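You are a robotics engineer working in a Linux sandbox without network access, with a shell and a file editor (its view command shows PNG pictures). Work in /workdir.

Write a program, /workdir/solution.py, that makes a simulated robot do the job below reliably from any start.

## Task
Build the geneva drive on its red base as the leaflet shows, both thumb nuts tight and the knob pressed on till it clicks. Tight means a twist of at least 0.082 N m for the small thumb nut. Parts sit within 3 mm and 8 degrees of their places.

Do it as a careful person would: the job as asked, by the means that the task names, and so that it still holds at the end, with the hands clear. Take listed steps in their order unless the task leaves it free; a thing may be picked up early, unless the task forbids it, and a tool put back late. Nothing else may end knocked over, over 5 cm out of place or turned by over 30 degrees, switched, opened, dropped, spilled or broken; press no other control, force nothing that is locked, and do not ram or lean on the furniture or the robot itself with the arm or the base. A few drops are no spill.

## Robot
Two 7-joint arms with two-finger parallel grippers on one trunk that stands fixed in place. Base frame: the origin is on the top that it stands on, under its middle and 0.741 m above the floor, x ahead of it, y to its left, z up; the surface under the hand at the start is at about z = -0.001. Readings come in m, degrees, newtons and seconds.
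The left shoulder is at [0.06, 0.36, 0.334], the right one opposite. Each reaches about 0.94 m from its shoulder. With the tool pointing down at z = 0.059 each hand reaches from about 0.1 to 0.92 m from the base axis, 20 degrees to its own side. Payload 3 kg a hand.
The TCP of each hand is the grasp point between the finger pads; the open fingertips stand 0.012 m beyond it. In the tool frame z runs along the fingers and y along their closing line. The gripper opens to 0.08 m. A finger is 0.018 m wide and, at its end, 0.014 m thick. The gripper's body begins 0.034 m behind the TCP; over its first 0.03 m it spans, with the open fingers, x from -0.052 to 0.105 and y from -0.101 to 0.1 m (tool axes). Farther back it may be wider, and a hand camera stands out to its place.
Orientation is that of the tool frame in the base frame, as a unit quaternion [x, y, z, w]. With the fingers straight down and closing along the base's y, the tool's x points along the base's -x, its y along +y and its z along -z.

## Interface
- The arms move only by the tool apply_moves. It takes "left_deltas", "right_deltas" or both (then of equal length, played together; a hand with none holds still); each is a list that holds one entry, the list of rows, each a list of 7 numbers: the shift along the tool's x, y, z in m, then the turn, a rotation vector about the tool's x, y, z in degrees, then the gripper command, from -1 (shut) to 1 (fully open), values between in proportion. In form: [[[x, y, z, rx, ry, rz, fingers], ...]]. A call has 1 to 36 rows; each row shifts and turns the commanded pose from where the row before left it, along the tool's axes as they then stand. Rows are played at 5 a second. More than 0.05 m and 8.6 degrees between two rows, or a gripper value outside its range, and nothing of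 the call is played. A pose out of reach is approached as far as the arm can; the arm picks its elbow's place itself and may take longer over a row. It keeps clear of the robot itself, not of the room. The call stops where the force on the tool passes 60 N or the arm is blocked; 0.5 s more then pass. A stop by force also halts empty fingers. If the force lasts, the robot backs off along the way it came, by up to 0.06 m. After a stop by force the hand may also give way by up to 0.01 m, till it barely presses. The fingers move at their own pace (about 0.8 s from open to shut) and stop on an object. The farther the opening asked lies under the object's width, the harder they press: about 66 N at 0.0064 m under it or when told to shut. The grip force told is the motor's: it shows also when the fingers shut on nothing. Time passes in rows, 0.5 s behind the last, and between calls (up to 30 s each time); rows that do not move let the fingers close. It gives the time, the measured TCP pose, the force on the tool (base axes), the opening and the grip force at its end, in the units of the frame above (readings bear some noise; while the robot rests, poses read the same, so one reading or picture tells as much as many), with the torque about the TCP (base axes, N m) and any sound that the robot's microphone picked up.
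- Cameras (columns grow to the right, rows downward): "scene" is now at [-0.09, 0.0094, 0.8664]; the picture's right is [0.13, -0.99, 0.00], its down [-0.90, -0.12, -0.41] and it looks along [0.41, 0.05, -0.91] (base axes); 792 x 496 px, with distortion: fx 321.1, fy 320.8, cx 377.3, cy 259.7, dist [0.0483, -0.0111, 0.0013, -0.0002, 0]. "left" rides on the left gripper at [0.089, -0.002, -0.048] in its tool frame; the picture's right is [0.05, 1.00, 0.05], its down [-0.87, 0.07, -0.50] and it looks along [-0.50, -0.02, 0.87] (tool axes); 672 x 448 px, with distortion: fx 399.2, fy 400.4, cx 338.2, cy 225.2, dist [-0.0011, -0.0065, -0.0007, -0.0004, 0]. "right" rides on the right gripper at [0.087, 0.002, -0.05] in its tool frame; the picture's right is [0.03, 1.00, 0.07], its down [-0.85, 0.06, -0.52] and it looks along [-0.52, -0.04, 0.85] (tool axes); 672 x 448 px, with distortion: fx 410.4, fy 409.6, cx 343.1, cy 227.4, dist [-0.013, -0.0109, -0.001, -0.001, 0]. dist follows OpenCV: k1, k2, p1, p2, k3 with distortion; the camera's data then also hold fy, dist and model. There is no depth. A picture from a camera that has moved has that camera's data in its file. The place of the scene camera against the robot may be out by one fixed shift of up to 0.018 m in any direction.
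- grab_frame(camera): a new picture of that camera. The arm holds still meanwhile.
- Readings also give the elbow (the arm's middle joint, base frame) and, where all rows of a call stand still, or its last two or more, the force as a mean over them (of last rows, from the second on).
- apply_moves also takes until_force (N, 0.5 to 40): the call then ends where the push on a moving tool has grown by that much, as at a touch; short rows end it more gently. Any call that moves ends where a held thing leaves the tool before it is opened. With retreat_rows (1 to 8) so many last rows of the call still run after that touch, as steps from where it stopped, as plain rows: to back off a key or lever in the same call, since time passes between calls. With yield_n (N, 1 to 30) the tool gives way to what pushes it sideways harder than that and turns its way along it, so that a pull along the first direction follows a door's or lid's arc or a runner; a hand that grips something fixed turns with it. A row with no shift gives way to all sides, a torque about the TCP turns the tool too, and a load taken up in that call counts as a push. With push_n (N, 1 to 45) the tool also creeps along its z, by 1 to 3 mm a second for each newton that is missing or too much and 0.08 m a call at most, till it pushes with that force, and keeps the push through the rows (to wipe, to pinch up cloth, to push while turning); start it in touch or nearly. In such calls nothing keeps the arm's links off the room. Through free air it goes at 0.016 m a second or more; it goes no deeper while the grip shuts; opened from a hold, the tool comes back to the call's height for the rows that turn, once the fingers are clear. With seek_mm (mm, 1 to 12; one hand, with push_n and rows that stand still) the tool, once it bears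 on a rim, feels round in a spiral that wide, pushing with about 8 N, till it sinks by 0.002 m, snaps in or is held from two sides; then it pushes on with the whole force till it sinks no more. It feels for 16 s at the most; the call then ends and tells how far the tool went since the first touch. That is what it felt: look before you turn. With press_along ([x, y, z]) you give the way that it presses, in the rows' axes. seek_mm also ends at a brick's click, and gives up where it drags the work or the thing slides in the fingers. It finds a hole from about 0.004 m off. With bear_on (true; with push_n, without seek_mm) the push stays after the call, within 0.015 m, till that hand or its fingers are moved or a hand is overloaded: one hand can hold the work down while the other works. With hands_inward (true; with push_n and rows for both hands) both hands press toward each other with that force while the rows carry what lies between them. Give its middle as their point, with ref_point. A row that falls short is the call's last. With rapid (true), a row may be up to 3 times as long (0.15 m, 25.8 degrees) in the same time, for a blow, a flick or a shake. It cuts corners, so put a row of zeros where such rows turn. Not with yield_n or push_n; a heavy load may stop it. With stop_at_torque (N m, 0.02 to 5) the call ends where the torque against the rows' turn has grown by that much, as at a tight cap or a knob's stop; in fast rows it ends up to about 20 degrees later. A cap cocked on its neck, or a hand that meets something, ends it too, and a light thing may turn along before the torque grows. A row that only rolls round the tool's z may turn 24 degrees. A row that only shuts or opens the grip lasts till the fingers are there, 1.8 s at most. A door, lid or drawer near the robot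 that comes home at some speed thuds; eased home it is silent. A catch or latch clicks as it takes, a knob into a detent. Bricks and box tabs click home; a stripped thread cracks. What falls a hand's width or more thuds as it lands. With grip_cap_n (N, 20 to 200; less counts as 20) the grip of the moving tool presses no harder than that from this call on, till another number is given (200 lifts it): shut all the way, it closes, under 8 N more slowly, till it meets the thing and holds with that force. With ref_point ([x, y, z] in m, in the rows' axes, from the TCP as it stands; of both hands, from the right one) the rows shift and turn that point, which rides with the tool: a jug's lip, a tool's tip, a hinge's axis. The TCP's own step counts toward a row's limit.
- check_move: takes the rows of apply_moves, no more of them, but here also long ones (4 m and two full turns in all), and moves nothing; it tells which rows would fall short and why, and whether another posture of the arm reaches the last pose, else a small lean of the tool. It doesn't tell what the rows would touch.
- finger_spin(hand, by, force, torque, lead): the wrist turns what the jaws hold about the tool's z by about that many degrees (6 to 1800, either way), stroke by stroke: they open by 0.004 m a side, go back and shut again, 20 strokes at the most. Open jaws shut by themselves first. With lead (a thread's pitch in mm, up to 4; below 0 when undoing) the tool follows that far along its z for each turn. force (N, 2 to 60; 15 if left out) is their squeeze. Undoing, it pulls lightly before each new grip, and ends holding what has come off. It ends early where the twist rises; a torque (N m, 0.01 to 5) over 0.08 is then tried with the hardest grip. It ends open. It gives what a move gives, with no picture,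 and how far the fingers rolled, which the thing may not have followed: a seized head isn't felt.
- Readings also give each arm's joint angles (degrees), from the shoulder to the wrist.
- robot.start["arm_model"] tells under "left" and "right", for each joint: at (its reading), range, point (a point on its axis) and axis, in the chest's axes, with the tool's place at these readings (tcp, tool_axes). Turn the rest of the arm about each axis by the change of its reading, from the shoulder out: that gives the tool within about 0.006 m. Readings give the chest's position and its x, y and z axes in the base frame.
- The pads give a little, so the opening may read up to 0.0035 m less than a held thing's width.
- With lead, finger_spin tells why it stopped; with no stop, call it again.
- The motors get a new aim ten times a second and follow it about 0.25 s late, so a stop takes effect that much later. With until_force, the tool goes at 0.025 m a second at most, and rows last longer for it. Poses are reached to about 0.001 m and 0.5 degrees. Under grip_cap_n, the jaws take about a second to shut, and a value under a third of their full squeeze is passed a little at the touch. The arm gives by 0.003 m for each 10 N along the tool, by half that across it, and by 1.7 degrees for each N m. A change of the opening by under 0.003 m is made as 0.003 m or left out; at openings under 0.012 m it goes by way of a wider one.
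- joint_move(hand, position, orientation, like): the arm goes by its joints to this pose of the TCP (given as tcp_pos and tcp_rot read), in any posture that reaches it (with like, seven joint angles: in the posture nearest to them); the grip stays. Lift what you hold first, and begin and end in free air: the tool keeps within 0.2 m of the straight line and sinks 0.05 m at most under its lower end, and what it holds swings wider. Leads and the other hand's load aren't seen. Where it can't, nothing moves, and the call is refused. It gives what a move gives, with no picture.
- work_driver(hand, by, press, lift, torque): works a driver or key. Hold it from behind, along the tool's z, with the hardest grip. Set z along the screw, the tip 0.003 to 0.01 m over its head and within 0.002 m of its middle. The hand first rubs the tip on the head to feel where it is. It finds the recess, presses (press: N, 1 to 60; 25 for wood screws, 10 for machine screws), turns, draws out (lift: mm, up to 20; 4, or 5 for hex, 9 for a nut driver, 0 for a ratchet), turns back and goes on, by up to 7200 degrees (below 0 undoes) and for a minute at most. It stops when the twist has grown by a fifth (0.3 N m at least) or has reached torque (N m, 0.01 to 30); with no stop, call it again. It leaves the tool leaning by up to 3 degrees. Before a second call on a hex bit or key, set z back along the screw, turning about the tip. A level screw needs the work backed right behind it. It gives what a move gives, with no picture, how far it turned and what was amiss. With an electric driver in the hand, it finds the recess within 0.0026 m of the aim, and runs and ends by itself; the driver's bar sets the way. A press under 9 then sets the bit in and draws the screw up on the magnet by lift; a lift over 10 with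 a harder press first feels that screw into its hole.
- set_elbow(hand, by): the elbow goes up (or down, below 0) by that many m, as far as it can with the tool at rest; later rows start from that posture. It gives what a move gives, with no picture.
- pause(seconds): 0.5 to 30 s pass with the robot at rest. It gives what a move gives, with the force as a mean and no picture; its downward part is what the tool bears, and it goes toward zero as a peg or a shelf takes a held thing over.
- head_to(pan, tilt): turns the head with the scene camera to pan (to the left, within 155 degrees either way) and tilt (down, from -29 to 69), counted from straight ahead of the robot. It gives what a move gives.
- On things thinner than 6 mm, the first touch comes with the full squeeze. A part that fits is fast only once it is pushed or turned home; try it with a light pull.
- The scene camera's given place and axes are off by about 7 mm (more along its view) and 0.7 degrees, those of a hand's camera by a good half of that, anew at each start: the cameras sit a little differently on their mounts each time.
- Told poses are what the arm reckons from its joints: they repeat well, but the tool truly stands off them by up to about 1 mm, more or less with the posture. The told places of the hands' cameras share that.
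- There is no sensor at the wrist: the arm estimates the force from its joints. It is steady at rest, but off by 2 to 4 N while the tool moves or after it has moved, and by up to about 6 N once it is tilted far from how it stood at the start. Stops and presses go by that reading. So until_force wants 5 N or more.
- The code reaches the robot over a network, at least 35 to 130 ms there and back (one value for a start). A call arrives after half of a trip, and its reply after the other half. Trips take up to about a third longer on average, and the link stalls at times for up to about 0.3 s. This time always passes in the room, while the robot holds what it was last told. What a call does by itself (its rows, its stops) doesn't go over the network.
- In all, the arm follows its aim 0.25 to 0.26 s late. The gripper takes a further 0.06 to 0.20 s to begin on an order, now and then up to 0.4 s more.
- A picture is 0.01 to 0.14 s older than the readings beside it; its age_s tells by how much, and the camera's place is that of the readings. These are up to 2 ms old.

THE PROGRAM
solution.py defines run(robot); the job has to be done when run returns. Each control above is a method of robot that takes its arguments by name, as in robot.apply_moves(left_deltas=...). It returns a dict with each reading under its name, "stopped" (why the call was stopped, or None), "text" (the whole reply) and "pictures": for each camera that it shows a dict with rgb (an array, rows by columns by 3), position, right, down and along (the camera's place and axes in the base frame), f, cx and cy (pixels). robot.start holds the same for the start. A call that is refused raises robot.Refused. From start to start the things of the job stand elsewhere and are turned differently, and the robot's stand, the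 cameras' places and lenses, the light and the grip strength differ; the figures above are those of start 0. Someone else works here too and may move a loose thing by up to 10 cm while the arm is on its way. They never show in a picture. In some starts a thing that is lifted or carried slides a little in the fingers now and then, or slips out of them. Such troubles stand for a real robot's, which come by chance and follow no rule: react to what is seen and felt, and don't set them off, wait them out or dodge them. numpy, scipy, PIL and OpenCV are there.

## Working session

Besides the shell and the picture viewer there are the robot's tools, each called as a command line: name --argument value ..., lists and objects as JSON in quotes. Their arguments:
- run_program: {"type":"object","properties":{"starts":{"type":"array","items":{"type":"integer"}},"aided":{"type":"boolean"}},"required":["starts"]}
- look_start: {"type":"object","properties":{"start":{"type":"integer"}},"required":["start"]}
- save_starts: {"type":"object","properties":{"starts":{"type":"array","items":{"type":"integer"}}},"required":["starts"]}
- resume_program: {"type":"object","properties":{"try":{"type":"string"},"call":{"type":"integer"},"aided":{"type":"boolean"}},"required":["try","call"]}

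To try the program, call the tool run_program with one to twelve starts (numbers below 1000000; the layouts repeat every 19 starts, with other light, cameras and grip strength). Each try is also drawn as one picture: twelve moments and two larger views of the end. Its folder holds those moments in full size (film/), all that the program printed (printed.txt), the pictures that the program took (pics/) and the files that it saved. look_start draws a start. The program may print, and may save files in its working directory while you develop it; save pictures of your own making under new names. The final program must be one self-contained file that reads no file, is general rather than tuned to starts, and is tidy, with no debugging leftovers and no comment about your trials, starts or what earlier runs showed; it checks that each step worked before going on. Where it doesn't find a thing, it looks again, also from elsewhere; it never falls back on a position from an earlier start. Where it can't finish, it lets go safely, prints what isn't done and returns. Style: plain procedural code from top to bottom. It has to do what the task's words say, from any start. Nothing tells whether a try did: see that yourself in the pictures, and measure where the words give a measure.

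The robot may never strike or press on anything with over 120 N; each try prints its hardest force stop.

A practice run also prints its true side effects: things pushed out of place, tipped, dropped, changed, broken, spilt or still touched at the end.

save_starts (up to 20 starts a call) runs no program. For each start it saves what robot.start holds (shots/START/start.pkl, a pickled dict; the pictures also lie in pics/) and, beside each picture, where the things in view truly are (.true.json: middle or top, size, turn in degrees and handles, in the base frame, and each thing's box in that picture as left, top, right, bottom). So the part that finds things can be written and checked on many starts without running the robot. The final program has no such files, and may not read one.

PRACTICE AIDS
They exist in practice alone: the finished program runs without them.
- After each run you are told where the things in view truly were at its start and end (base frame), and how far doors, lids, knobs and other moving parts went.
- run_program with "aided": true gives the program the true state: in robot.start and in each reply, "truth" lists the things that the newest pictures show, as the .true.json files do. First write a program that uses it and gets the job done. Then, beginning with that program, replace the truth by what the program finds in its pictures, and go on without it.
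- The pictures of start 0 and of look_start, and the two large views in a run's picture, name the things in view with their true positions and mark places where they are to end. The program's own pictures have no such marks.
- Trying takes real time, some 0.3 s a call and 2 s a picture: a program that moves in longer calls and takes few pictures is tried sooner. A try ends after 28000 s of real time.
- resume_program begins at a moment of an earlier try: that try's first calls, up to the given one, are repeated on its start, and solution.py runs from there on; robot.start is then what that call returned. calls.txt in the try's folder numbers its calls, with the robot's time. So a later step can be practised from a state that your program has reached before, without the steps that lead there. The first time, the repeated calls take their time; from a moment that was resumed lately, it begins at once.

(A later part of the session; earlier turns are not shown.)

View /workdir/dev/a.png

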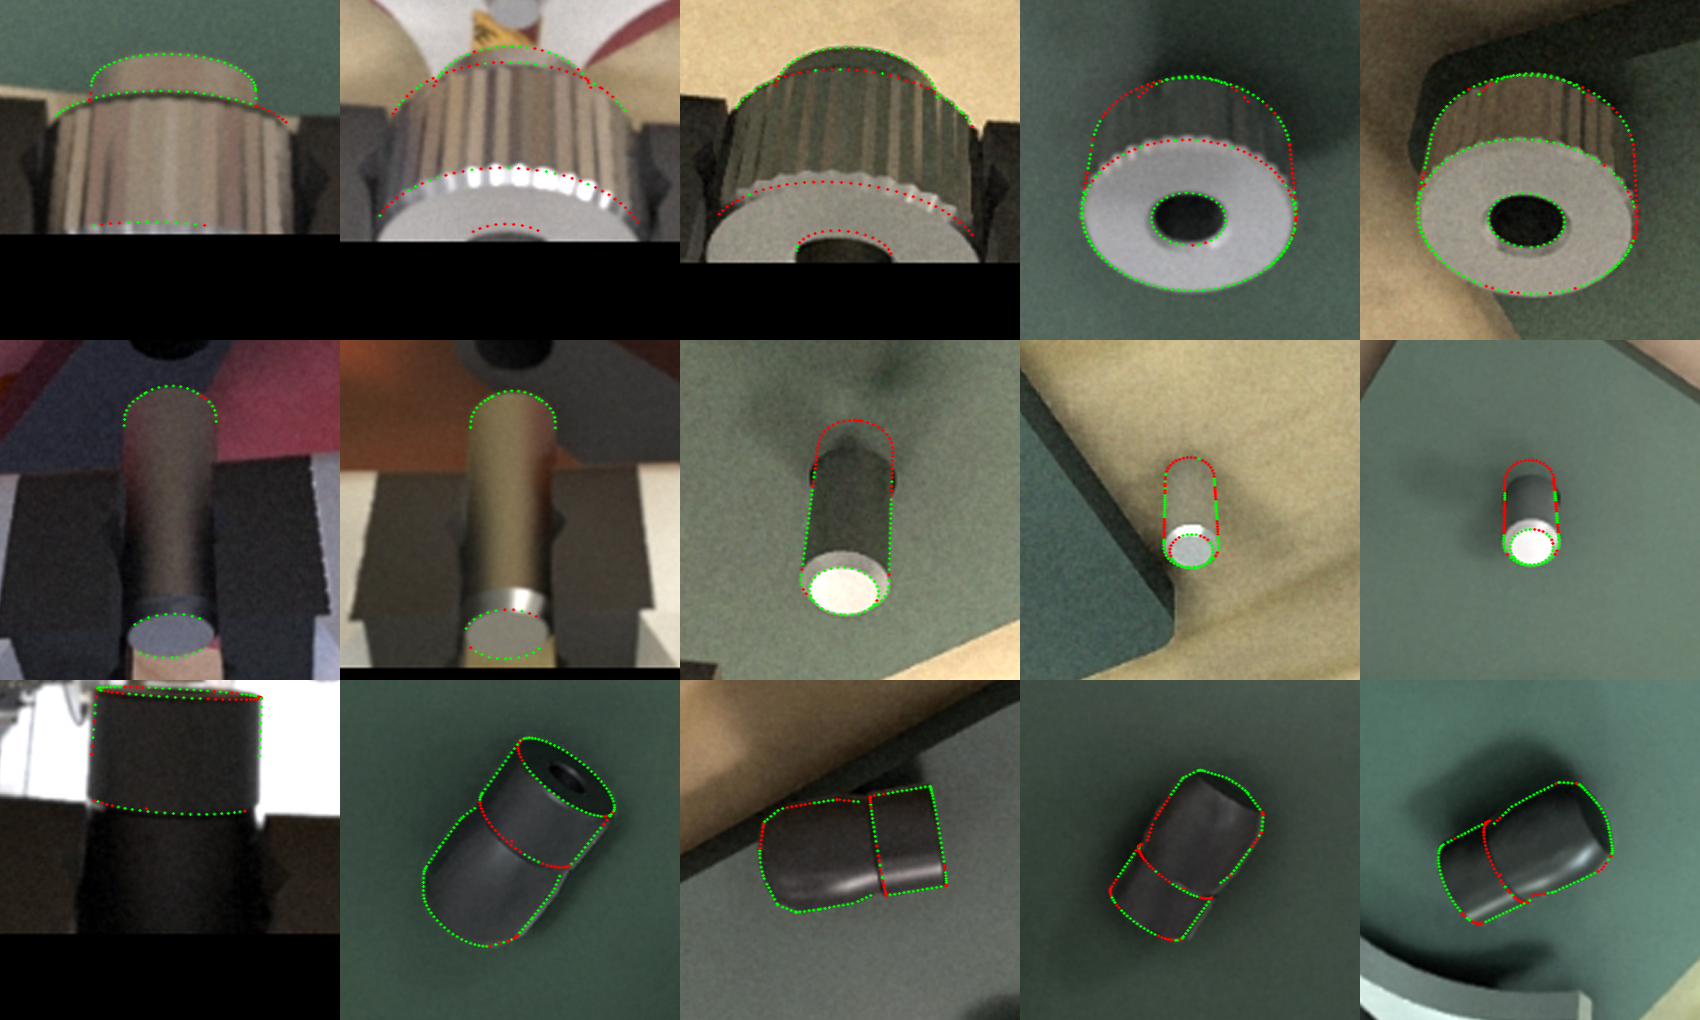

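```bash
cd /workdir && wc -l src/*.py && cat src/00_head.py src/10_geom.py src/20_shapes.py src/30_fit.py
```

```text
   25 src/00_head.py
  122 src/10_geom.py
  149 src/20_shapes.py
  125 src/30_fit.py
   84 src/40_room.py
  344 src/50_arm.py
   83 src/60_calib.py
   57 src/62_model.py
  277 src/65_find.py
  200 src/70_grip.py
  221 src/80_build.py
   93 src/85_run.py
 1780 total
"""Builds the geneva drive on its red base, in the order of the leaflet.

Lengths are in metres and angles in degrees unless a name says otherwise.
A pose is a 4 x 4 matrix in the base frame.
"""
from types import SimpleNamespace

import cv2
import numpy as np
from scipy import ndimage
from scipy.spatial.transform import Rotation

HANDS = ('left', 'right')
UP = np.array([0.0, 0.0, 1.0])
MM = 0.001

world = SimpleNamespace()  # all that is known about this start; run() fills it


class Trouble(Exception):
    """A step did not work."""


class Slipped(Trouble):
    """The part that was held has left the fingers."""
# ---------------------------------------------------------------- poses and pictures

def turn(axis, degrees):
    """Rotation matrix (or a stack of them) about the x, y or z axis (0, 1, 2)."""
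    angle = np.radians(np.asarray(degrees, float))
    c, s = np.cos(angle), np.sin(angle)
    i, j = (axis + 1) % 3, (axis + 2) % 3
    R = np.zeros(angle.shape + (3, 3))
    R[..., axis, axis] = 1
    R[..., i, i], R[..., i, j], R[..., j, i], R[..., j, j] = c, -s, s, c
    return R


def pose(position=(0, 0, 0), R=np.eye(3)):
    T = np.eye(4)
    T[:3, :3], T[:3, 3] = R, position
    return T


def spin(degrees):
    return pose(R=turn(2, degrees))


def inverse(T):
    return pose(-T[:3, 3] @ T[:3, :3], T[:3, :3].T)


def shifted(T, by):
    return pose(by) @ T


def carried(T, points):
    return np.asarray(points) @ T[:3, :3].T + T[:3, 3]


def nudge(step):
    """Pose from a shift and a rotation vector in radians."""
    return pose(step[:3], cv2.Rodrigues(np.asarray(step[3:6], float))[0])


def rotation_vector(R):
    return Rotation.from_matrix(R).as_rotvec()


def length(v):
    return np.sqrt((np.asarray(v) ** 2).sum(-1))


def unit(v):
    return v / np.maximum(length(v), 1e-12)[..., None]


def angle_between(a, b):
    return np.degrees(np.arccos(np.clip(unit(a) @ unit(b), -1, 1)))


def heading(v):
    return np.degrees(np.arctan2(v[1], v[0]))


def wrapped(degrees, period=360):
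    return (degrees + period / 2) % period - period / 2


def make_view(picture):
    """A picture with its camera pose and its colours as logarithms, so that light cancels out."""
    U, _, V = np.linalg.svd(np.stack([picture[axis] for axis in ('right', 'down', 'along')], 1))
    told = pose(picture['position'], U @ V)
    rgb = picture['rgb'].astype(np.float32)
    return SimpleNamespace(
        told=told, pose=told, others=[], rgb=rgb, tone=np.log(cv2.GaussianBlur(rgb, (0, 0), 0.7) + 6),
        K=np.array([[picture['f'], 0, picture['cx']],
                    [0, picture.get('fy', picture['f']), picture['cy']], [0, 0, 1]]),
        dist=np.array(picture.get('dist', np.zeros(5)), float))


def project(view, points):
    """Pixels of points in the base frame."""
    q = (points - view.pose[:3, 3]) @ view.pose[:3, :3]
    depth = np.maximum(q[..., 2], 0.55 * np.hypot(q[..., 0], q[..., 1]) + 1e-9)
    x, y = q[..., 0] / depth, q[..., 1] / depth
    k1, k2, p1, p2, k3 = view.dist
    r = x * x + y * y
    stretch = 1 + r * (k1 + r * (k2 + r * k3))
    u = x * stretch + 2 * p1 * x * y + p2 * (r + 2 * x * x)
    v = y * stretch + 2 * p2 * x * y + p1 * (r + 2 * y * y)
    return np.stack([u * view.K[0, 0] + view.K[0, 2], v * view.K[1, 1] + view.K[1, 2]], -1)


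def on_level(view, pixels, z):
    """Where the rays through these pixels meet the height z."""
    flat = cv2.undistortPoints(np.array(pixels, float).reshape(-1, 1, 2), view.K, view.dist)[:, 0]
    rays = np.c_[flat, np.ones(len(flat))] @ view.pose[:3, :3].T
    return view.pose[:3, 3] + rays * ((z - view.pose[2, 3]) / np.minimum(rays[:, 2:], -0.01))


def in_picture(view, pixels, border=2):
    height, width = view.rgb.shape[:2]
    return ((pixels > border) & (pixels < [width - 1 - border, height - 1 - border])).all(-1)


def sample(image, pixels):
    """Values of an image at a 2-D array of pixels."""
    return cv2.remap(image, pixels.astype(np.float32), None, cv2.INTER_LINEAR,
                     borderMode=cv2.BORDER_REPLICATE)


def hue_of(tone):
    """Red over green and green over blue."""
    return tone[..., :2] - tone[..., 1:]


def level_grid(xs, ys, z):
    x, y = np.meshgrid(xs, ys, indexing='ij')
    return np.stack([x, y, np.full(x.shape, z)], -1)


def patches(mask, least):
    """The connected parts of a mask with at least so many cells, the largest first."""
    labels, _ = ndimage.label(mask)
    sizes = np.bincount(labels.ravel())[1:]
    return [labels == i + 1 for i in np.argsort(-sizes) if sizes[i] >= least]
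# ---------------------------------------------------------------- shapes of the things
# Drawings are in millimetres at the nominal size; the true size is measured at each start.

POST_X, TALL_POST, SHORT_POST = 34, 77.7, 66.7


def arc(x, y, radius, start=0, end=360):
    angles = np.radians(np.linspace(start, end, int(abs(end - start) / 7.5) + 2))
    points = np.c_[x + radius * np.cos(angles), y + radius * np.sin(angles)]
    return points[:-1] if end - start == 360 else points


def band_round(*circles):
    """Outline of a band stretched round circles, each (x, y, radius)."""
    return cv2.convexHull(np.float32(np.concatenate([arc(*circle) for circle in circles])))[:, 0].astype(float)


def plate(outline, low, high):
    """A solid as a stack of rings of corner points."""
    return np.array([np.c_[outline, np.full(len(outline), z)] for z in (low, high)])


def turned(x, y, *profile):
    """A round solid from (radius, height) pairs, from the bottom up."""
    return np.array([plate(arc(x, y, radius), z, z)[0] for radius, z in profile])


def edges_of(rings, spacing, hollow):
    """Rows of point, direction, the two faces' normals and sharpness along a solid's edges."""
    onward = np.roll(rings, -1, 1)
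    sides = unit(np.cross(onward[:-1] - rings[:-1], rings[1:] - rings[:-1])) * (-1 if hollow else 1)
    faces = np.concatenate([0 * sides[:1] - UP, sides, 0 * sides[:1] + UP])
    round_about, upward = (rings, onward, faces[:-1], faces[1:]), (rings[:-1], rings[1:], np.roll(sides, 1, 1), sides)
    rows = []
    for group in [round_about] if hollow else [round_about, upward]:
        start, end, one, other = (array.reshape(-1, 3) for array in group)
        reach = np.cumsum(length(end - start))
        marks = np.arange(spacing / 2, reach[-1], spacing)
        i = np.searchsorted(reach, marks)
        direction = unit(end - start)[i]
        rows.append(np.c_[end[i] - direction * (reach[i] - marks)[:, None], direction, one[i], other[i],
                          (one[i] * other[i]).sum(1) < 0.75])
    return np.concatenate(rows)


def thinned(points, spacing):
    return points[np.unique(np.rint(points / spacing) @ [1e6, 1e3, 1], return_index=True)[1]]


def make_shape(solids, holes, scale, spacing=1.5):
    """Edges, points on the skin and in the core, and a map of the lowest and highest z of solids with holes."""
    edges = np.concatenate([edges_of(rings, spacing, False) for rings in solids]
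                           + [edges_of(rings, spacing, True) for rings in holes])
    corners = np.concatenate([rings.reshape(-1, 3) for rings in solids])
    cell, origin = 0.5, corners.min(0)[:2] - 2
    size = np.ceil((corners.max(0)[:2] + 2 - origin) / cell).astype(int)
    low, high = np.full(size, np.inf), np.full(size, -np.inf)

    def within(ring):
        outline = np.int32(np.round((ring[:, :2] - origin)[:, ::-1] / cell * 16))
        return cv2.fillPoly(np.zeros(size, np.uint8), [outline], 1, shift=4) > 0

    for ring in (ring for rings in solids for ring in rings):
        cells = within(ring)
        low[cells], high[cells] = np.minimum(low[cells], ring[0, 2]), np.maximum(high[cells], ring[0, 2])
    for rings in holes:
        cells = within(rings[0])
        high[cells & (high <= rings[-1, 0, 2])] = rings[0, 0, 2]
        low[cells & (low >= rings[0, 0, 2])] = rings[-1, 0, 2]
    cells = np.argwhere(ndimage.binary_erosion(high > low, iterations=2)[::2, ::2]) * 2
    bottoms, tops = (np.c_[cells * cell + origin, z[cells[:, 0], cells[:, 1]]] for z in (low, high))
    k, middle = scale * MM, (corners.min(0) + corners.max(0)) / 2
    return SimpleNamespace(
        skin=thinned(np.concatenate([edges[:, :3], tops]), 2 * spacing) * k,
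        core=thinned(np.linspace(bottoms + UP, tops - UP, 9).reshape(-1, 3), 2.5 * spacing) * k,
        points=edges[:, :3] * k, directions=edges[:, 3:6], faces=edges[:, 6:12].reshape(-1, 2, 3),
        sharp=edges[:, 12] > 0, spacing=spacing * k, corners=corners * k, low=low * k, high=high * k,
        origin=origin * k, cell=cell * k, middle=middle * k, radius=length(corners - middle).max() * k)


def inside(shape, points):
    cells = np.clip(np.rint((points[..., :2] - shape.origin) / shape.cell).astype(int), 0, np.array(shape.low.shape) - 1)
    cells = cells[..., 0], cells[..., 1]
    return (points[..., 2] > shape.low[cells]) & (points[..., 2] < shape.high[cells])


def hidden_by(shape, points, eye):
    """Which points (in the shape's frame) the shape hides from an eye."""
    steps = np.cumsum(np.linspace(0.5, 3.5, 36))[:, None] * MM
    return inside(shape, points[:, None] + unit(eye - points)[:, None] * steps).any(1)


def seen_edges(shape, T, view, every=1):
    """Indices of the edge points that show as lines in a view."""
    eye = carried(inverse(T), view.pose[:3, 3])
    facing = np.einsum('nij,nj->ni', shape.faces, eye - shape.points) > 0
    index = np.flatnonzero((facing[:, 0] != facing[:, 1]) | (facing[:, 0] & shape.sharp))[::every]
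    lift = unit((shape.faces[index] * (0.6 + 0.4 * facing[index, :, None])).sum(1)) * 0.9 * MM
    return index[~hidden_by(shape, shape.points[index] + lift, eye)]


def bore(x, radius, low, high):
    return plate(arc(x, 0, radius), low, high)


def peg(x, radius, low, high):
    return turned(x, 0, (radius, low), (radius, high - 0.9), (radius - 0.9, high))


def rounded_plate(half_length, half_width, radius, thickness):
    return plate(band_round(*[(x * (half_length - radius), y * (half_width - radius), radius)
                              for x in (-1, 1) for y in (-1, 1)]), 0, thickness)


def bite(radius, cut):
    """The arc that a circle round the other post cuts out of a disc, and the half angle that it takes."""
    apart = 2 * POST_X
    taken, swept = (np.degrees(np.arccos((a * a + apart ** 2 - b * b) / (2 * a * apart)))
                    for a, b in ((radius, cut), (cut, radius)))
    return arc(apart, 0, cut, 180 + swept, 180 - swept), taken


def make_shapes(scale):
    hollow, taken = bite(37.1, 49.5)
    cam = np.concatenate([hollow[1:-1], arc(0, 0, 37.1, taken, 360 - taken)])
    slot = np.concatenate([[[48, -5.3]], arc(19.7, 0, 5.3, 270, 90), [[48, 5.3]]]) @ turn(2, 45)[:2, :2].T
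    quarter = np.concatenate([bite(48.3, 37.6)[0], slot])
    star = np.concatenate([quarter @ turn(2, angle)[:2, :2].T for angle in (0, 90, 180, 270)])
    posts = [turned(x, 0, (5, 14), (5, top - 11), (3.9, top - 8.6), (3.9, top - 2.5), (3, top))
             for x, top in ((-POST_X, TALL_POST), (POST_X, SHORT_POST))]
    label = plate(np.array([[28, -55], [88, -55], [88, -43], [28, -43]]), 14, 14.5)
    drawings = {
        'base': ([rounded_plate(100, 60, 12, 14), *posts, label], []),
        'posts': ([*posts, label], []),
        'board': ([rounded_plate(110, 100, 8, 12)], []),
        'short collar': ([bore(0, 11.9, 0, 12)], [bore(0, 5.2, 0, 12)]),
        'tall collar': ([bore(0, 10.9, 0, 23)], [bore(0, 5.2, 0, 23)]),
        'drive arm': ([plate(band_round((0, 0, 13), (48, 0, 8), (-22, 0, 8)), 0, 10), peg(-22, 3, 10, 40)],
                      [bore(0, 5.2, 0, 10), bore(48, 5.1, 2.8, 10)]),
        'drive pin': ([turned(0, 0, (3.9, 0), (5, 1.1), (5, 24), (3.9, 25.1))], []),
        'lock cam': ([plate(cam, 0, 10), bore(0, 13, 10, 21.8)], [bore(0, 5.2, 0, 21.8), bore(-22, 3.2, 0, 10)]),
        'star wheel': ([plate(star, 0, 8), bore(0, 11.9, 8, 19.8)], [bore(0, 5.2, 0, 19.8)]),
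        'crank': ([plate(band_round((0, 0, 12), (-42, 0, 9.5)), 0, 10), peg(-42, 3, 10, 20)],
                  [bore(0, 5.2, 0, 10), bore(-22, 3.2, 0, 10)]),
        'nut': ([bore(0, 8.5, 0, 5.5), bore(0, 12.7, 5.5, 16.7)], [bore(0, 4.5, 0, 16.7)]),
        'knob': ([bore(0, 8.9, 0, 10.5), turned(0, 0, (8.4, 10.5), (9.3, 17), (9.4, 25), (7.4, 28.8), (3, 30.4))],
                 [bore(0, 3.5, 0, 10)])}
    return {kind: make_shape(*drawing, scale, 2.5 if kind in ('base', 'board') else 1.2)
            for kind, drawing in drawings.items()}
# ---------------------------------------------------------------- fitting shapes to pictures

def drawn_edges(shape, T, view, index):
    """Pixels of edge points, the unit normals there and the pixel length that each stands for."""
    points = carried(T, shape.points[index])
    pixels = project(view, points)
    along = project(view, points + shape.directions[index] @ T[:3, :3].T * shape.spacing) - pixels
    return pixels, unit(along[:, ::-1] * [1, -1]), length(along)


def slopes_of(view):
    """Change of the three colours per pixel, to the right and downward."""
    if not hasattr(view, 'slopes'):
        mix = np.float32([[0.33, 0.34, 0.33], [1.2, -1.2, 0], [0.4, 0.4, -0.8]])
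        smooth = cv2.GaussianBlur(view.rgb, (0, 0), 0.8) @ mix.T
        view.slopes = [cv2.Sobel(smooth, -1, 1 - k, k, scale=1 / 8) for k in (0, 1)]
        view.brightness = cv2.blur(smooth[..., 0], (7, 7))
        view.grain = max(0.25, float(np.median(length(view.slopes[0][::4, ::4]))))
    return view.slopes


def nearest_lines(view, pixels, normals, reach):
    """How far along each normal the likeliest line in the picture lies, and how clear it is (0 to 1)."""
    step = 0.5 if reach < 5 else 1.0
    offsets = np.arange(-np.ceil(reach / step) - 1, np.ceil(reach / step) + 2) * step
    spots = pixels[:, None] + normals[:, None] * offsets[:, None]
    du, dv = (sample(slope, spots) for slope in slopes_of(view))
    nu, nv = np.float32(normals.T[:, :, None, None])
    across, along = length(du * nu + dv * nv), length(du * nv - dv * nu)[:, 1:-1]
    before, here, after = across[:, :-2], across[:, 1:-1], across[:, 2:]
    faint = 1.5 * view.grain + 0.015 * sample(view.brightness, pixels[:, None])
    clear = here ** 2 / (here ** 2 + faint ** 2 + 6 * along ** 2) * ((here >= before) & (here > after))
    rank = clear * (here / faint) ** 0.25 * np.exp(-(offsets[1:-1] / reach) ** 2)
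    best = np.arange(len(pixels)), rank.argmax(1)
    fine = (after[best] - before[best]) / np.maximum(2 * (2 * here[best] - before[best] - after[best]), 1e-6)
    return offsets[1:-1][best[1]] + np.clip(fine, -0.5, 0.5) * step, clear[best]


def matches(shape, T, view, reach):
    """Edge points of a shape at T, each with the line in the view that it should lie on."""
    index = seen_edges(shape, T, view)
    pixels, normals, spans = drawn_edges(shape, T, view, index)
    points = carried(T, shape.points[index])
    keep = in_picture(view, pixels, 3) & ~behind_fingers(view, points)
    for other, place in view.others:
        back = inverse(place)
        apart = length(carried(back @ T, shape.middle) - other.middle) - shape.radius - other.radius
        if other is not shape and apart < 0.03:
            keep[keep] = ~hidden_by(other, carried(back, points[keep] + MM * UP), carried(back, view.pose[:3, 3]))
    if not keep.any():
        keep[:1], spans = True, 0 * spans
    offsets, clear = nearest_lines(view, pixels[keep], normals[keep], reach)
    return SimpleNamespace(points=shape.points[index[keep]], normals=normals[keep], offsets=offsets, clear=clear,
                           targets=pixels[keep] + normals[keep] * offsets[:, None], spans=spans[keep])


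def behind_fingers(view, points):
    """Which points the fingers of the camera's own hand hide."""
    points = carried(inverse(view.tool), points)
    toward = carried(inverse(view.tool), view.pose[:3, 3]) - points
    share = (np.linspace(-0.0105, 0.0105, 6) - points[:, :1]) / np.maximum(toward[:, :1], 1e-6)
    y, z = (points[:, k:k + 1] + share * toward[:, k:k + 1] for k in (1, 2))
    out = np.abs(y) - view.gap / 2
    return ((share > -0.03) & (z < 0.0135) & (out > -0.001 + np.clip(-z - 0.01, 0, 0.012))
            & (out < 0.016 + np.clip(-z - 0.005, 0, 0.013))).any(1)


def misses(found, T, view):
    return ((project(view, carried(T, found.points)) - found.targets) * found.normals).sum(1)


def adjust(views, place, spreads, reaches):
    """Finds the numbers for which the shapes and poses from place(numbers, view) lie on the views' lines.

    The numbers start at zero and are expected to stay within about their spreads.
    """
    spreads = np.asarray(spreads, float)
    numbers = np.zeros(len(spreads))
    for reach in reaches:
        found = [[matches(shape, T, view, reach) for shape, T in place(numbers, view)] for view in views]

        def errors(values):
            return np.concatenate([misses(f, T, view) for view, some in zip(views, found)
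                                   for f, (_, T) in zip(some, place(values, view))])

        error = errors(numbers)
        slope = np.stack([(errors(numbers + step) - error) / 1e-5 for step in np.eye(len(spreads)) * 1e-5], 1)
        trust = np.concatenate([f.clear ** 2 * f.spans / 10 for some in found for f in some])
        change = np.zeros(len(spreads))
        for width in (0.6, 0.4, 0.3):
            weight = trust / (1 + ((error + slope @ change) / (width * reach)) ** 2) ** 2 / (0.3 * reach) ** 2
            change = -np.linalg.solve(slope.T * weight @ slope + np.diag(spreads ** -2),
                                      slope.T @ (weight * error) + numbers / spreads ** 2)
        numbers = numbers + change
    return numbers


def support(shape, T, view):
    """Pixel length of the shape's edges that lie on lines of the view, and of all that should show.

    Edges count in full only if they are confirmed in every direction, so one straight line proves nothing.
    """
    found = matches(shape, T, view, 2)
    good = found.clear * np.exp(-(found.offsets / 1.3) ** 2)
    confirmed, expected = (np.linalg.det(found.normals.T * (found.spans * w) @ found.normals) for w in (good, 1))
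    return np.array([np.sqrt(max(confirmed, 0) / max(expected, 1)), 1]) * found.spans.sum()


def agreement(shape, T, views):
    """The share of a shape's edges that the views confirm."""
    confirmed, expected = sum(support(shape, T, view) for view in views)
    return confirmed / (expected + 10)


def freedom(slide=0.0, rise=0.0, tip=0.0, swing=0.0):
    """Spreads for a fit: level and upward in metres, tipping and swinging round in degrees."""
    return np.r_[slide, slide, rise, np.radians([tip, tip, swing])] + 1e-6


def refine(shape, T, views, spreads, reaches=(6, 4, 3, 2, 2), frame=None):
    """The pose near T that fits the views best. Spreads count in a frame, by default a level one at its middle."""
    frame = pose(carried(T, shape.middle)) if frame is None else frame
    within = inverse(frame) @ T
    numbers = adjust(views, lambda step, _: [(shape, frame @ nudge(step) @ within)], spreads, reaches)
    return frame @ nudge(numbers) @ within
```

```bash
cd /workdir && cat src/40_room.py src/50_arm.py
```

```text
# ---------------------------------------------------------------- the room, from the scene camera

LEAFLET_HALF_WIDTH, LEAFLET_HEIGHT, LEAFLET_LEAN, LEAFLET_DEPTH = 0.21, 0.265, 0.139, 0.2


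def grey_of(view):
    """The camera's colour cast: the commonest hue of the bright pixels (robot, walls, paper)."""
    hues = hue_of(view.tone)[(view.rgb.max(2) < 245) & (view.rgb.min(2) > 50)]
    grey = np.median(hues, 0)
    for _ in range(6):
        off = length(hues - grey)
        grey = np.median(hues[off <= max(0.06, np.percentile(off, 5))], 0)
    return grey


def rectangle_pose(points):
    """Pose of the smallest rectangle round level points, with x along its longer side."""
    middle, (a, b), angle = cv2.minAreaRect(np.float32(points[:, :2] / MM))
    return pose([middle[0] * MM, middle[1] * MM, world.table], turn(2, angle + 90 * (b > a)))


def find_leaflet(view):
    """Pose of the middle of the leaflet's lower edge, with x toward its back."""
    across = np.linspace(-0.95, 0.95, 12)[:, None] * [0, LEAFLET_HALF_WIDTH, 0]
    slope, side = np.array([LEAFLET_LEAN, 0, LEAFLET_HEIGHT]), np.array([0, LEAFLET_HALF_WIDTH, 0])
    upward = np.linspace(0.05, 0.95, 9)[:, None] * slope
    rim = np.concatenate([across, across + slope, upward + side, upward - side])
    outward = np.repeat(unit(np.array([-slope, slope, side, -side])), [12, 12, 9, 9], 0)
    paper = cv2.morphologyEx(view.tone[..., 2], cv2.MORPH_CLOSE, np.ones((7, 7)))

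    def contrast(places, yaw, gap):
        inner, outer = (sample(paper, project(view, places[:, None] + (rim + s * outward) @ turn(2, yaw).T))
                        for s in (-gap, gap))
        return np.tanh((inner - outer) / 0.15).mean(1)

    places = level_grid(np.arange(0.3, 0.7, 0.012), np.arange(-0.4, 0.4, 0.012), world.table).reshape(-1, 3)
    yaws = np.arange(-60, 61, 3.0)
    scores = np.array([contrast(places, yaw, 0.012) for yaw in yaws])
    i, j = np.unravel_index(scores.argmax(), scores.shape)
    places = places[j] + level_grid(*[np.arange(-0.015, 0.015, 0.003)] * 2, 0).reshape(-1, 3)
    yaws = yaws[i] + np.arange(-3, 4)
    scores = np.array([contrast(places, yaw, 0.007) for yaw in yaws])
    i, j = np.unravel_index(scores.argmax(), scores.shape)
    return pose(places[j], turn(2, yaws[i])), scores.max()


def find_walls(grid, wood):
    """The walls along the table's far and right edges, each as (outward normal, distance)."""
    rim = grid[wood & ~ndimage.binary_erosion(wood)]
    inside = grid[wood][::5]
    best, most = None, -1
    for yaw in np.arange(-44, 45):
        normals = np.array([[1, 0, 0], [0, -1, 0]]) @ turn(2, yaw).T
        distances = np.percentile(inside @ normals.T, 99.6, axis=0)
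        along = (np.abs(rim @ normals.T - distances) < 0.008).sum()
        if along > most:
            best, most = list(zip(normals, distances)), along
    return best


def read_room(view):
    """Finds the leaflet, the walls, the two boards and the base. Tells whether all were seen."""
    cell = 0.004
    grid = level_grid(np.arange(-0.3, 1.1, cell), np.arange(-1.0, 1.0, cell), world.table + 0.006)
    pixels = project(view, grid)
    tone = sample(cv2.GaussianBlur(view.tone, (0, 0), 1.0), pixels)
    hue = hue_of(tone) - grey_of(view)
    world.leaflet, clearness = find_leaflet(view)
    local = carried(inverse(world.leaflet), grid)
    ahead = ((grid[..., 0] > 0) & (grid[..., 0] < 0.65) & (np.abs(grid[..., 1]) < 0.6)
             & ((local[..., 0] < 0) | (np.abs(local[..., 1]) > LEAFLET_HALF_WIDTH)))
    green, red = ahead & (hue[..., 0] < -0.09), ahead & (hue[..., 0] > 0.33)
    bare = ahead & ~green & ~red & (np.abs(grid[..., 1]) < 0.25)
    world.wood = np.median(hue[bare], 0)
    wood = (length(hue - world.wood) < 0.5 * length(world.wood)) & in_picture(view, pixels)
    wood &= tone[..., 1] > np.median(tone[bare, 1]) - 0.6
    wood &= (local[..., 0] < 0) | (np.abs(local[..., 1]) > LEAFLET_HALF_WIDTH)
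    world.walls = find_walls(grid, np.any(patches(ndimage.binary_opening(wood, iterations=2), 1500), 0))
    boards, bases = (patches(ndimage.binary_opening(mask, iterations=2), area / cell ** 2)
                     for mask, area in ((green, 0.015), (red, 0.012)))
    world.boards = [rectangle_pose(grid[patch]) for patch in boards[:2]]
    if bases:
        world.base = rectangle_pose(grid[bases[0]])
    return bool(bases) and len(boards) >= 2 and clearness > 0.4
# ---------------------------------------------------------------- the arms: postures and free room

# Each link as (offset, length, twist), from the shoulder to the wrist.
LINKS = [(0, 0, -90), (0, 0.316, 90), (0.0825, 0, 90), (-0.0825, 0.384, -90), (0, 0, 90), (0.088, 0, 90)]
WRIST_TO_TCP = 0.207
SHOULDER = {'left': np.array([0.06, 0.36, 0.334]), 'right': np.array([0.06, -0.36, 0.334])}
JOINT_SIGN = {'left': np.array([-1, 1, -1, -1, -1, -1, -1]), 'right': np.array([1, 1, 1, -1, 1, -1, 1])}
JOINT_ZERO = np.array([0, 0, 0, 0, 0, 180, 180])
JOINT_RANGE = np.array([[-164, 164], [-99, 99], [-164, 164], [6, 174], [-164, 164], [-33, 179], [-209, 119]])
# Balls that cover an arm, as (link, x, y, z, radius); link 7 is the tool.
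BALLS = np.array([
    (1, 0, 0, 0.06, 0.062), (1, 0, 0, -0.06, 0.062), (2, 0, 0, -0.2, 0.06), (2, 0, 0, -0.1, 0.06),
    (3, 0, 0, 0.05, 0.062), (3, 0, 0, -0.05, 0.062), (4, 0, 0, -0.29, 0.06), (4, 0, 0, -0.2, 0.06),
    (4, 0, 0.05, -0.1, 0.055), (4, 0, -0.05, -0.1, 0.055), (4, 0, 0.07, 0, 0.055), (4, 0, -0.07, 0, 0.055),
    (6, 0, 0, -0.04, 0.05), (6, 0, 0, 0.02, 0.05), (6, 0, 0, 0.08, 0.052),
    (7, 0, 0.075, -0.06, 0.036), (7, 0, -0.075, -0.06, 0.036), (7, -0.005, 0, -0.07, 0.047),
    (7, 0.085, 0, -0.06, 0.034), (7, 0, 0.035, -0.012, 0.024), (7, 0, -0.035, -0.012, 0.024)])
UPPER_ARM, FROM_ELBOW, FROM_WRIST, GRIPPER = slice(0, 4), slice(4, None), slice(10, None), slice(15, None)
ARM_MARGIN, PEDESTAL_MARGIN = 0.023, 0.009  # the robot refuses to come nearer to itself
CLUTTER_HEIGHT, MODEL_HEIGHT = 0.062, 0.105


def link_frames(hand, joints):
    """Position and axes of every link and, last, of the tool, for one posture or many."""
    q = np.asarray(joints, float) * JOINT_SIGN[hand] + JOINT_ZERO
    R = turn(2, q[..., 0])
    p = np.broadcast_to(SHOULDER[hand], R.shape[:-1])
    frames = [(p, R)]
    for i, (offset, reach, twist) in enumerate(LINKS, 1):
        p = p + offset * R[..., 0]
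        R = R @ turn(0, twist) @ turn(2, q[..., i])
        p = p + reach * R[..., 2]
        frames.append((p, R))
    return frames + [(p + WRIST_TO_TCP * R[..., 2], R)]


def postures(hand, T):
    """All postures that reach a tool pose, in steps of the last joint."""
    q7 = np.arange(*JOINT_RANGE[6], 2.0) * JOINT_SIGN[hand][6] + JOINT_ZERO[6]
    (_, upper, _), (elbow, _, _), (_, fore, _), _, (wrist_offset, _, _) = LINKS[1:]
    R6 = T[:3, :3] @ turn(2, -q7) @ turn(0, -90)
    wrist = T[:3, 3] - WRIST_TO_TCP * T[:3, 2] - wrist_offset * R6[:, :, 0]
    s6 = np.einsum('nij,ni->nj', R6, SHOULDER[hand] - wrist)  # the shoulder as link 6 sees it
    a, b = np.hypot(upper, elbow), np.hypot(fore, elbow)
    found = []
    with np.errstate(invalid='ignore'):
        bend = np.arccos((a * a + b * b - (s6 ** 2).sum(1)) / (2 * a * b))
        q4 = np.degrees(bend - np.arctan2(elbow, upper) - np.arctan2(elbow, fore)) - 180
        R34 = turn(0, 90) @ turn(2, q4)
        s4 = np.einsum('nij,i->nj', R34, [-elbow, 0, -upper]) - [-elbow, fore, 0]
        for side in (1, -1):
            q6 = np.degrees(np.arctan2(s6[:, 0], s6[:, 1]) + side * np.arccos(s4[:, 1] / length(s6[:, :2])))
            R56 = turn(0, 90) @ turn(2, q6)
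            s5 = np.einsum('nij,nj->ni', R56, s6)
            q5 = np.degrees(np.arctan2(0, s4[:, 0]) - np.arctan2(s5[:, 1], s5[:, 0]))
            R3 = R6 @ np.swapaxes(R34 @ turn(0, -90) @ turn(2, q5) @ R56, 1, 2)
            for flip in (1, -1):
                q1 = np.degrees(np.arctan2(flip * R3[:, 1, 2], flip * R3[:, 0, 2]))
                q2 = flip * np.degrees(np.arccos(np.clip(R3[:, 2, 2], -1, 1)))
                q3 = np.degrees(np.arctan2(flip * R3[:, 2, 1], -flip * R3[:, 2, 0]))
                found.append(np.stack([q1, q2, q3, q4, q5, q6, q7], 1))
        middle = JOINT_RANGE.mean(1)
        q = wrapped((np.concatenate(found) - JOINT_ZERO) * JOINT_SIGN[hand] - middle) + middle
        return q[((q > JOINT_RANGE[:, 0] + 2) & (q < JOINT_RANGE[:, 1] - 2)).all(1) & (q[:, 3] > 36)]


def ball_places(hand, joints):
    frames = link_frames(hand, joints)
    return np.stack([frames[int(ball[0])][0] + frames[int(ball[0])][1] @ ball[1:4] for ball in BALLS], -2)


def room_gap(points):
    """Distance of points from the walls, the leaflet and the trunk."""
    x, y, z = np.moveaxis(carried(inverse(world.leaflet), points), -1, 0)
    before = (z * LEAFLET_LEAN - x * LEAFLET_HEIGHT) / np.hypot(LEAFLET_LEAN, LEAFLET_HEIGHT)
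    beside = np.abs(y) - LEAFLET_HALF_WIDTH
    off = np.maximum(before, z - LEAFLET_HEIGHT)
    gap = np.where((off > 0) & (beside > 0), np.hypot(off, beside), np.maximum(off, beside))
    for normal, distance in world.walls:
        gap = np.minimum(gap, distance - points @ normal)
    return np.minimum(gap, length(points[..., :2]) - 0.06)


def pedestal_gap(points):
    """Distance of points from the columns under the two shoulders."""
    radius = np.interp(points[..., 2], [0.1, 0.2, 0.4, 0.6], [0.085, 0.07, 0.07, -0.1])
    return np.minimum(*[length(points[..., :2] - SHOULDER[hand][:2]) for hand in HANDS]) - radius


def headroom(balls, radii):
    """How far balls are above the height of the loose parts and of the model."""
    low = balls[..., 2] - radii - world.table
    aside = length(balls[..., :2] - world.base[:2, 3]) - radii - 0.1
    return np.minimum(low - CLUTTER_HEIGHT, np.maximum(low - MODEL_HEIGHT, aside))


def load_of(hand):
    """Points of the part that a hand holds, in its tool frame; the TCP alone if it is empty."""
    held = world.held
    return carried(held.pose, held.shape.corners[::6]) if held and held.hand == hand else np.zeros((1, 3))


def arm_gap(hand, joints, other_joints, travelling):
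    """Least distance of an arm from all else. A travelling hand also keeps above the parts, and so does its load."""
    balls, radii = ball_places(hand, joints), BALLS[:, 4]
    others = ball_places(other_hand(hand), other_joints)
    outer, outer_radii, wide = balls[:, FROM_WRIST], radii[FROM_WRIST], radii + ARM_MARGIN
    gaps = [
        (room_gap(balls[:, FROM_ELBOW]) - radii[FROM_ELBOW]).min(1),
        (pedestal_gap(outer) - outer_radii).min(1) - PEDESTAL_MARGIN,
        (length(outer[:, :, None] - balls[:, None, UPPER_ARM]) - outer_radii[:, None] - wide[UPPER_ARM]).min((1, 2)),
        (length(balls[:, FROM_ELBOW, None] - others) - radii[FROM_ELBOW, None] - wide).min((1, 2)),
        headroom(balls, radii)[:, :None if travelling else GRIPPER.start].min(1) + 0.012]
    if travelling:
        p, R = link_frames(hand, joints)[-1]
        load = p[:, None] + load_of(hand) @ np.swapaxes(R, 1, 2)
        gaps.append(np.min([headroom(load, 0.01) + 0.022, room_gap(load), pedestal_gap(load)], (0, 2)))
    return np.min(gaps, 0)


def best_posture(hand, T, near, pull=0.01, travelling=False, roll=0):
    """The easiest free posture for a tool pose and what it costs, or (None, inf).

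    From that posture the last joint can roll the tool on by so many degrees.
    """
    rolled = np.r_[np.zeros(6), roll * JOINT_SIGN[hand][6]]
    q = postures(hand, T)
    spare = np.min([np.minimum(v - JOINT_RANGE[:, 0], JOINT_RANGE[:, 1] - v) for v in (q, q + rolled)], 0)
    cost = (np.clip([25, 20, 25, 10, 25, 25, 30] - spare, 0, None) ** 2).sum(1) / 150
    cost += np.clip(65 - q[:, 3], 0, None) ** 2 / 300 + np.abs(q[:, 2]) / 80 + (q[:, 4] / 90) ** 2
    cost += pull * length(q - near) + np.where(spare[:, 6] > 2, 0, np.inf)
    for failed in world.failed_postures[hand]:
        cost += np.clip(40 - length(q - failed), 0, None) / 4
    order = np.argsort(cost)[:90]
    for some in (order[:6], order[6::2]):
        if len(some):
            gap = np.min([arm_gap(hand, q[some] + share * rolled, world.parked[other_hand(hand)], travelling)
                          for share in np.linspace(0, 1, roll // 30 + 1)], 0)
            total = np.where(gap > 0.01, cost[some] + np.clip(0.025 - gap, 0, None) * 60, np.inf)
            if np.isfinite(total.min()):
                return q[some][total.argmin()], total.min()
    return None, np.inf


def parking_postures(hand):
    """Postures high up and folded back, out of the other arm's way and clear of the walls; the best first."""
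    q = np.array([[swing, lean, 0, bend, 0, 180 - lean - bend, swing - 45] for swing in range(-30, 31, 10)
                  for lean, bend in ((-25, 120), (-25, 135), (-40, 120), (-40, 135), (-55, 135), (-55, 150))], float)
    balls = ball_places(hand, q)
    gap = (room_gap(balls[:, FROM_ELBOW]) - BALLS[FROM_ELBOW, 4]).min(1)
    tcp = balls[:, -2:].mean(1)
    return q[np.argsort(-20 * np.minimum(gap, 0.05) - np.abs(tcp[:, 1]) - 2 * np.minimum(tcp[:, 2], 0.52))]


def way_to(hand, goal, detour):
    """Postures through which the arm gets to the goal without touching anything."""
    start, other = joints_of(hand), joints_of(other_hand(hand))
    needed = min(0.01, arm_gap(hand, np.array([start, goal]), other, True).min() - 0.002)

    def free(a, b):
        steps = np.linspace(a, b, int(np.abs(b - a).max() / 3) + 3)
        return arm_gap(hand, steps, other, True).min() >= needed

    if not detour and free(start, goal):
        return [goal]
    for spread in (5, 10, 20, 35, 50):
        for _ in range(60):
            swerve = world.random.normal(0, spread, 7) * [1, 1, 1, 1, 1, 1, 0.5]
            stops = [np.clip(start + share * (goal - start) + swerve, JOINT_RANGE[:, 0] + 5, JOINT_RANGE[:, 1] - 5)
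                     for share in (0.15, 0.85)]
            if free(start, stops[0]) and free(stops[1], goal) and free(*stops):
                return stops + [goal]
    raise Trouble(f'the {hand} arm finds no free way')


def clear_above(T, load):
    """The tool pose straight above T from which the hand can travel with these points as its load."""
    room = min(headroom(carried(T, BALLS[GRIPPER, 1:4]), BALLS[GRIPPER, 4] + 0.012).min(),
               headroom(carried(T, load), 0.02).min() + 0.008)
    return T if room > -MM else clear_above(shifted(T, -room * UP), load)


# ---------------------------------------------------------------- the arms: moving and looking

def other_hand(hand):
    return 'right' if hand == 'left' else 'left'


def command(name, **arguments):
    """Calls one of the robot's controls and keeps its readings."""
    try:
        world.reading = getattr(world.robot, name)(**arguments)
    except world.robot.Refused as refusal:
        raise Trouble(f'{name} was refused: {refusal}') from None
    world.heard |= any(sound in str(world.reading.get('heard')) for sound in ('snap', 'click'))
    held = world.held
    if held and gap_of(held.hand) < 0.4 * held.width:
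        world.held, world.last_seen = None, tool_of(held.hand)[:3, 3]
        world.aim[held.hand] = tool_of(held.hand)
        raise Slipped(f'the {held.kind} slipped out of the fingers')
    return world.reading


def joints_of(hand):
    return np.array(world.reading[hand + '_joint angles'])


def tool_of(hand):
    return pose(world.reading[hand + '_tcp_pos'], Rotation.from_quat(world.reading[hand + '_tcp_rot']).as_matrix())


def gap_of(hand):
    return world.reading[hand + '_finger_gap']


def pointing_down(yaw, tilt=0.0):
    """Tool axes with the camera behind the hand as seen along yaw; a positive tilt raises the camera."""
    return turn(2, yaw) @ turn(1, 180 + tilt)


def play(hand, rows, **options):
    """Plays rows of shifts and turns with the opening that the fingers were last given."""
    fingers = float(np.clip(world.opening[hand] / 0.04 - 1, -1, 1))
    return command('apply_moves', **{hand + '_deltas': [[[*map(float, row), fingers] for row in rows]]}, **options)


def go_straight(hand, T, step=0.03, **options):
    """Moves the tool in a line. Tells whether it got there without being stopped."""
    start = world.aim[hand]
    shift, twist = T[:3, 3] - start[:3, 3], rotation_vector(start[:3, :3].T @ T[:3, :3])
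    count = min(36, int(max(length(shift) / step, np.degrees(length(twist)) / 7)) + 1)
    rows = [[*(shift / count) @ (start @ nudge(np.r_[0, 0, 0, twist * i / count]))[:3, :3], *np.degrees(twist) / count]
            for i in range(count)]
    stopped = play(hand, rows, **options)['stopped']
    share = np.clip((tool_of(hand)[:3, 3] - start[:3, 3]) @ shift / max(shift @ shift, 1e-9), 0, 1) if stopped else 1
    world.aim[hand] = shifted(start @ nudge(np.r_[0, 0, 0, twist * share]), shift * share)
    if 'measured one' in world.reading['text'] or length(world.aim[hand][:3, 3] - tool_of(hand)[:3, 3]) > 0.008:
        world.aim[hand] = tool_of(hand)
        return False
    return not stopped


def set_fingers(hand, opening):
    world.opening[hand] = opening
    play(hand, np.zeros((2, 6)))


def rise(hand):
    """Lifts the tool straight up till it and its load are clear of all parts."""
    T = clear_above(world.aim[hand], load_of(hand))
    if T[2, 3] - world.aim[hand][2, 3] > 0.014:
        go_straight(hand, T, step=0.015)


def follow(hand, stops):
    """Moves the arm by its joints through postures, in legs short enough to stay on the checked way."""
    for stop in stops:
        start = joints_of(hand)
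        legs = int((np.abs(stop - start) / [70, 50, 70, 50, 50, 50, 400]).max()) + 1
        for q in np.linspace(start, stop, legs + 1)[1:]:
            p, R = link_frames(hand, q)[-1]
            reply = command('joint_move', hand=hand, position=p.tolist(), like=q.tolist(),
                            orientation=Rotation.from_matrix(R).as_quat().tolist())
            world.aim[hand] = tool_of(hand) if reply['stopped'] else pose(p, R)
            if reply['stopped']:
                raise Trouble(f"the {hand} arm was stopped: {reply['stopped']}")


def travel(hand, goal):
    """Takes the arm to a posture in free air, by another way if one fails. Tells whether it got there."""
    rise(hand)
    for attempt in range(3):
        try:
            follow(hand, way_to(hand, goal, detour=attempt > 0))
            return True
        except Slipped:
            raise
        except Trouble as trouble:
            print(trouble)
    world.failed_postures[hand].append(goal)
    return False


def is_parked(hand):
    return length(tool_of(hand)[:3, 3] - link_frames(hand, world.parked[hand])[-1][0]) < 0.02


def park(hand):
    if is_parked(hand) or travel(hand, world.parked[hand]):
        return
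    for posture in parking_postures(hand)[1:6]:
        if travel(hand, posture):
            world.parked[hand] = posture
            return
    raise Trouble(f'the {hand} arm cannot be parked')


def go_to(hand, posture):
    """Parks the other arm and brings this one to a posture."""
    park(other_hand(hand))
    if not travel(hand, posture):
        raise Trouble(f'the {hand} arm does not get there')


def look(hand):
    """A new view from a hand's camera, with the camera's place corrected."""
    view = make_view(world.robot.grab_frame(camera=hand)['pictures'][hand])
    view.hand, view.gap = hand, gap_of(hand)
    view.tool = view.told @ inverse(world.mount[hand])
    view.pose = view.told @ world.mount_error[hand]
    return view


def viewing_pose(hand, target, distance, R):
    """Tool pose with these axes at which the target is in the middle of the picture."""
    camera = world.mount[hand] @ world.mount_error[hand]
    return pose(target - R @ (camera[:3, 3] + distance * camera[:3, 2]), R)


def view_of(target, distance, tilts, hands=HANDS, yaws=range(0, 360, 20), unlike=None):
    """Looks at a target from the easiest posture, preferring the first tilts; from farther off if need be.

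    With unlike, it looks from another direction than that view. Gives None if no camera gets there.
    """
    choices = []
    trials = sorted((1.5 * rank + 40 * more, tilt, distance + more)
                    for rank, tilt in enumerate(tilts) for more in (0, 0.05, 0.1))
    for penalty, tilt, away in trials:
        if choices and min(choice[0] for choice in choices) < penalty + 1.5:
            break
        for hand in hands:
            for yaw in yaws:
                T = viewing_pose(hand, target, away, pointing_down(yaw, tilt))
                sight = np.linspace((T @ world.mount[hand])[:3, 3], target, 8, endpoint=False)
                same = unlike and angle_between(sight[0] - target, unlike.pose[:3, 3] - target) < 22
                if not same and min(pedestal_gap(sight).min(), room_gap(sight).min()) > 0:
                    posture, cost = best_posture(hand, T, joints_of(hand), travelling=True)
                    if posture is not None:
                        choices.append((cost + penalty + (not is_parked(other_hand(hand))), hand, posture))
    for _, hand, posture in sorted(choices, key=lambda choice: choice[0])[:6:2]:
        park(other_hand(hand))
        if travel(hand, posture):
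            return look(hand)
    return None
```

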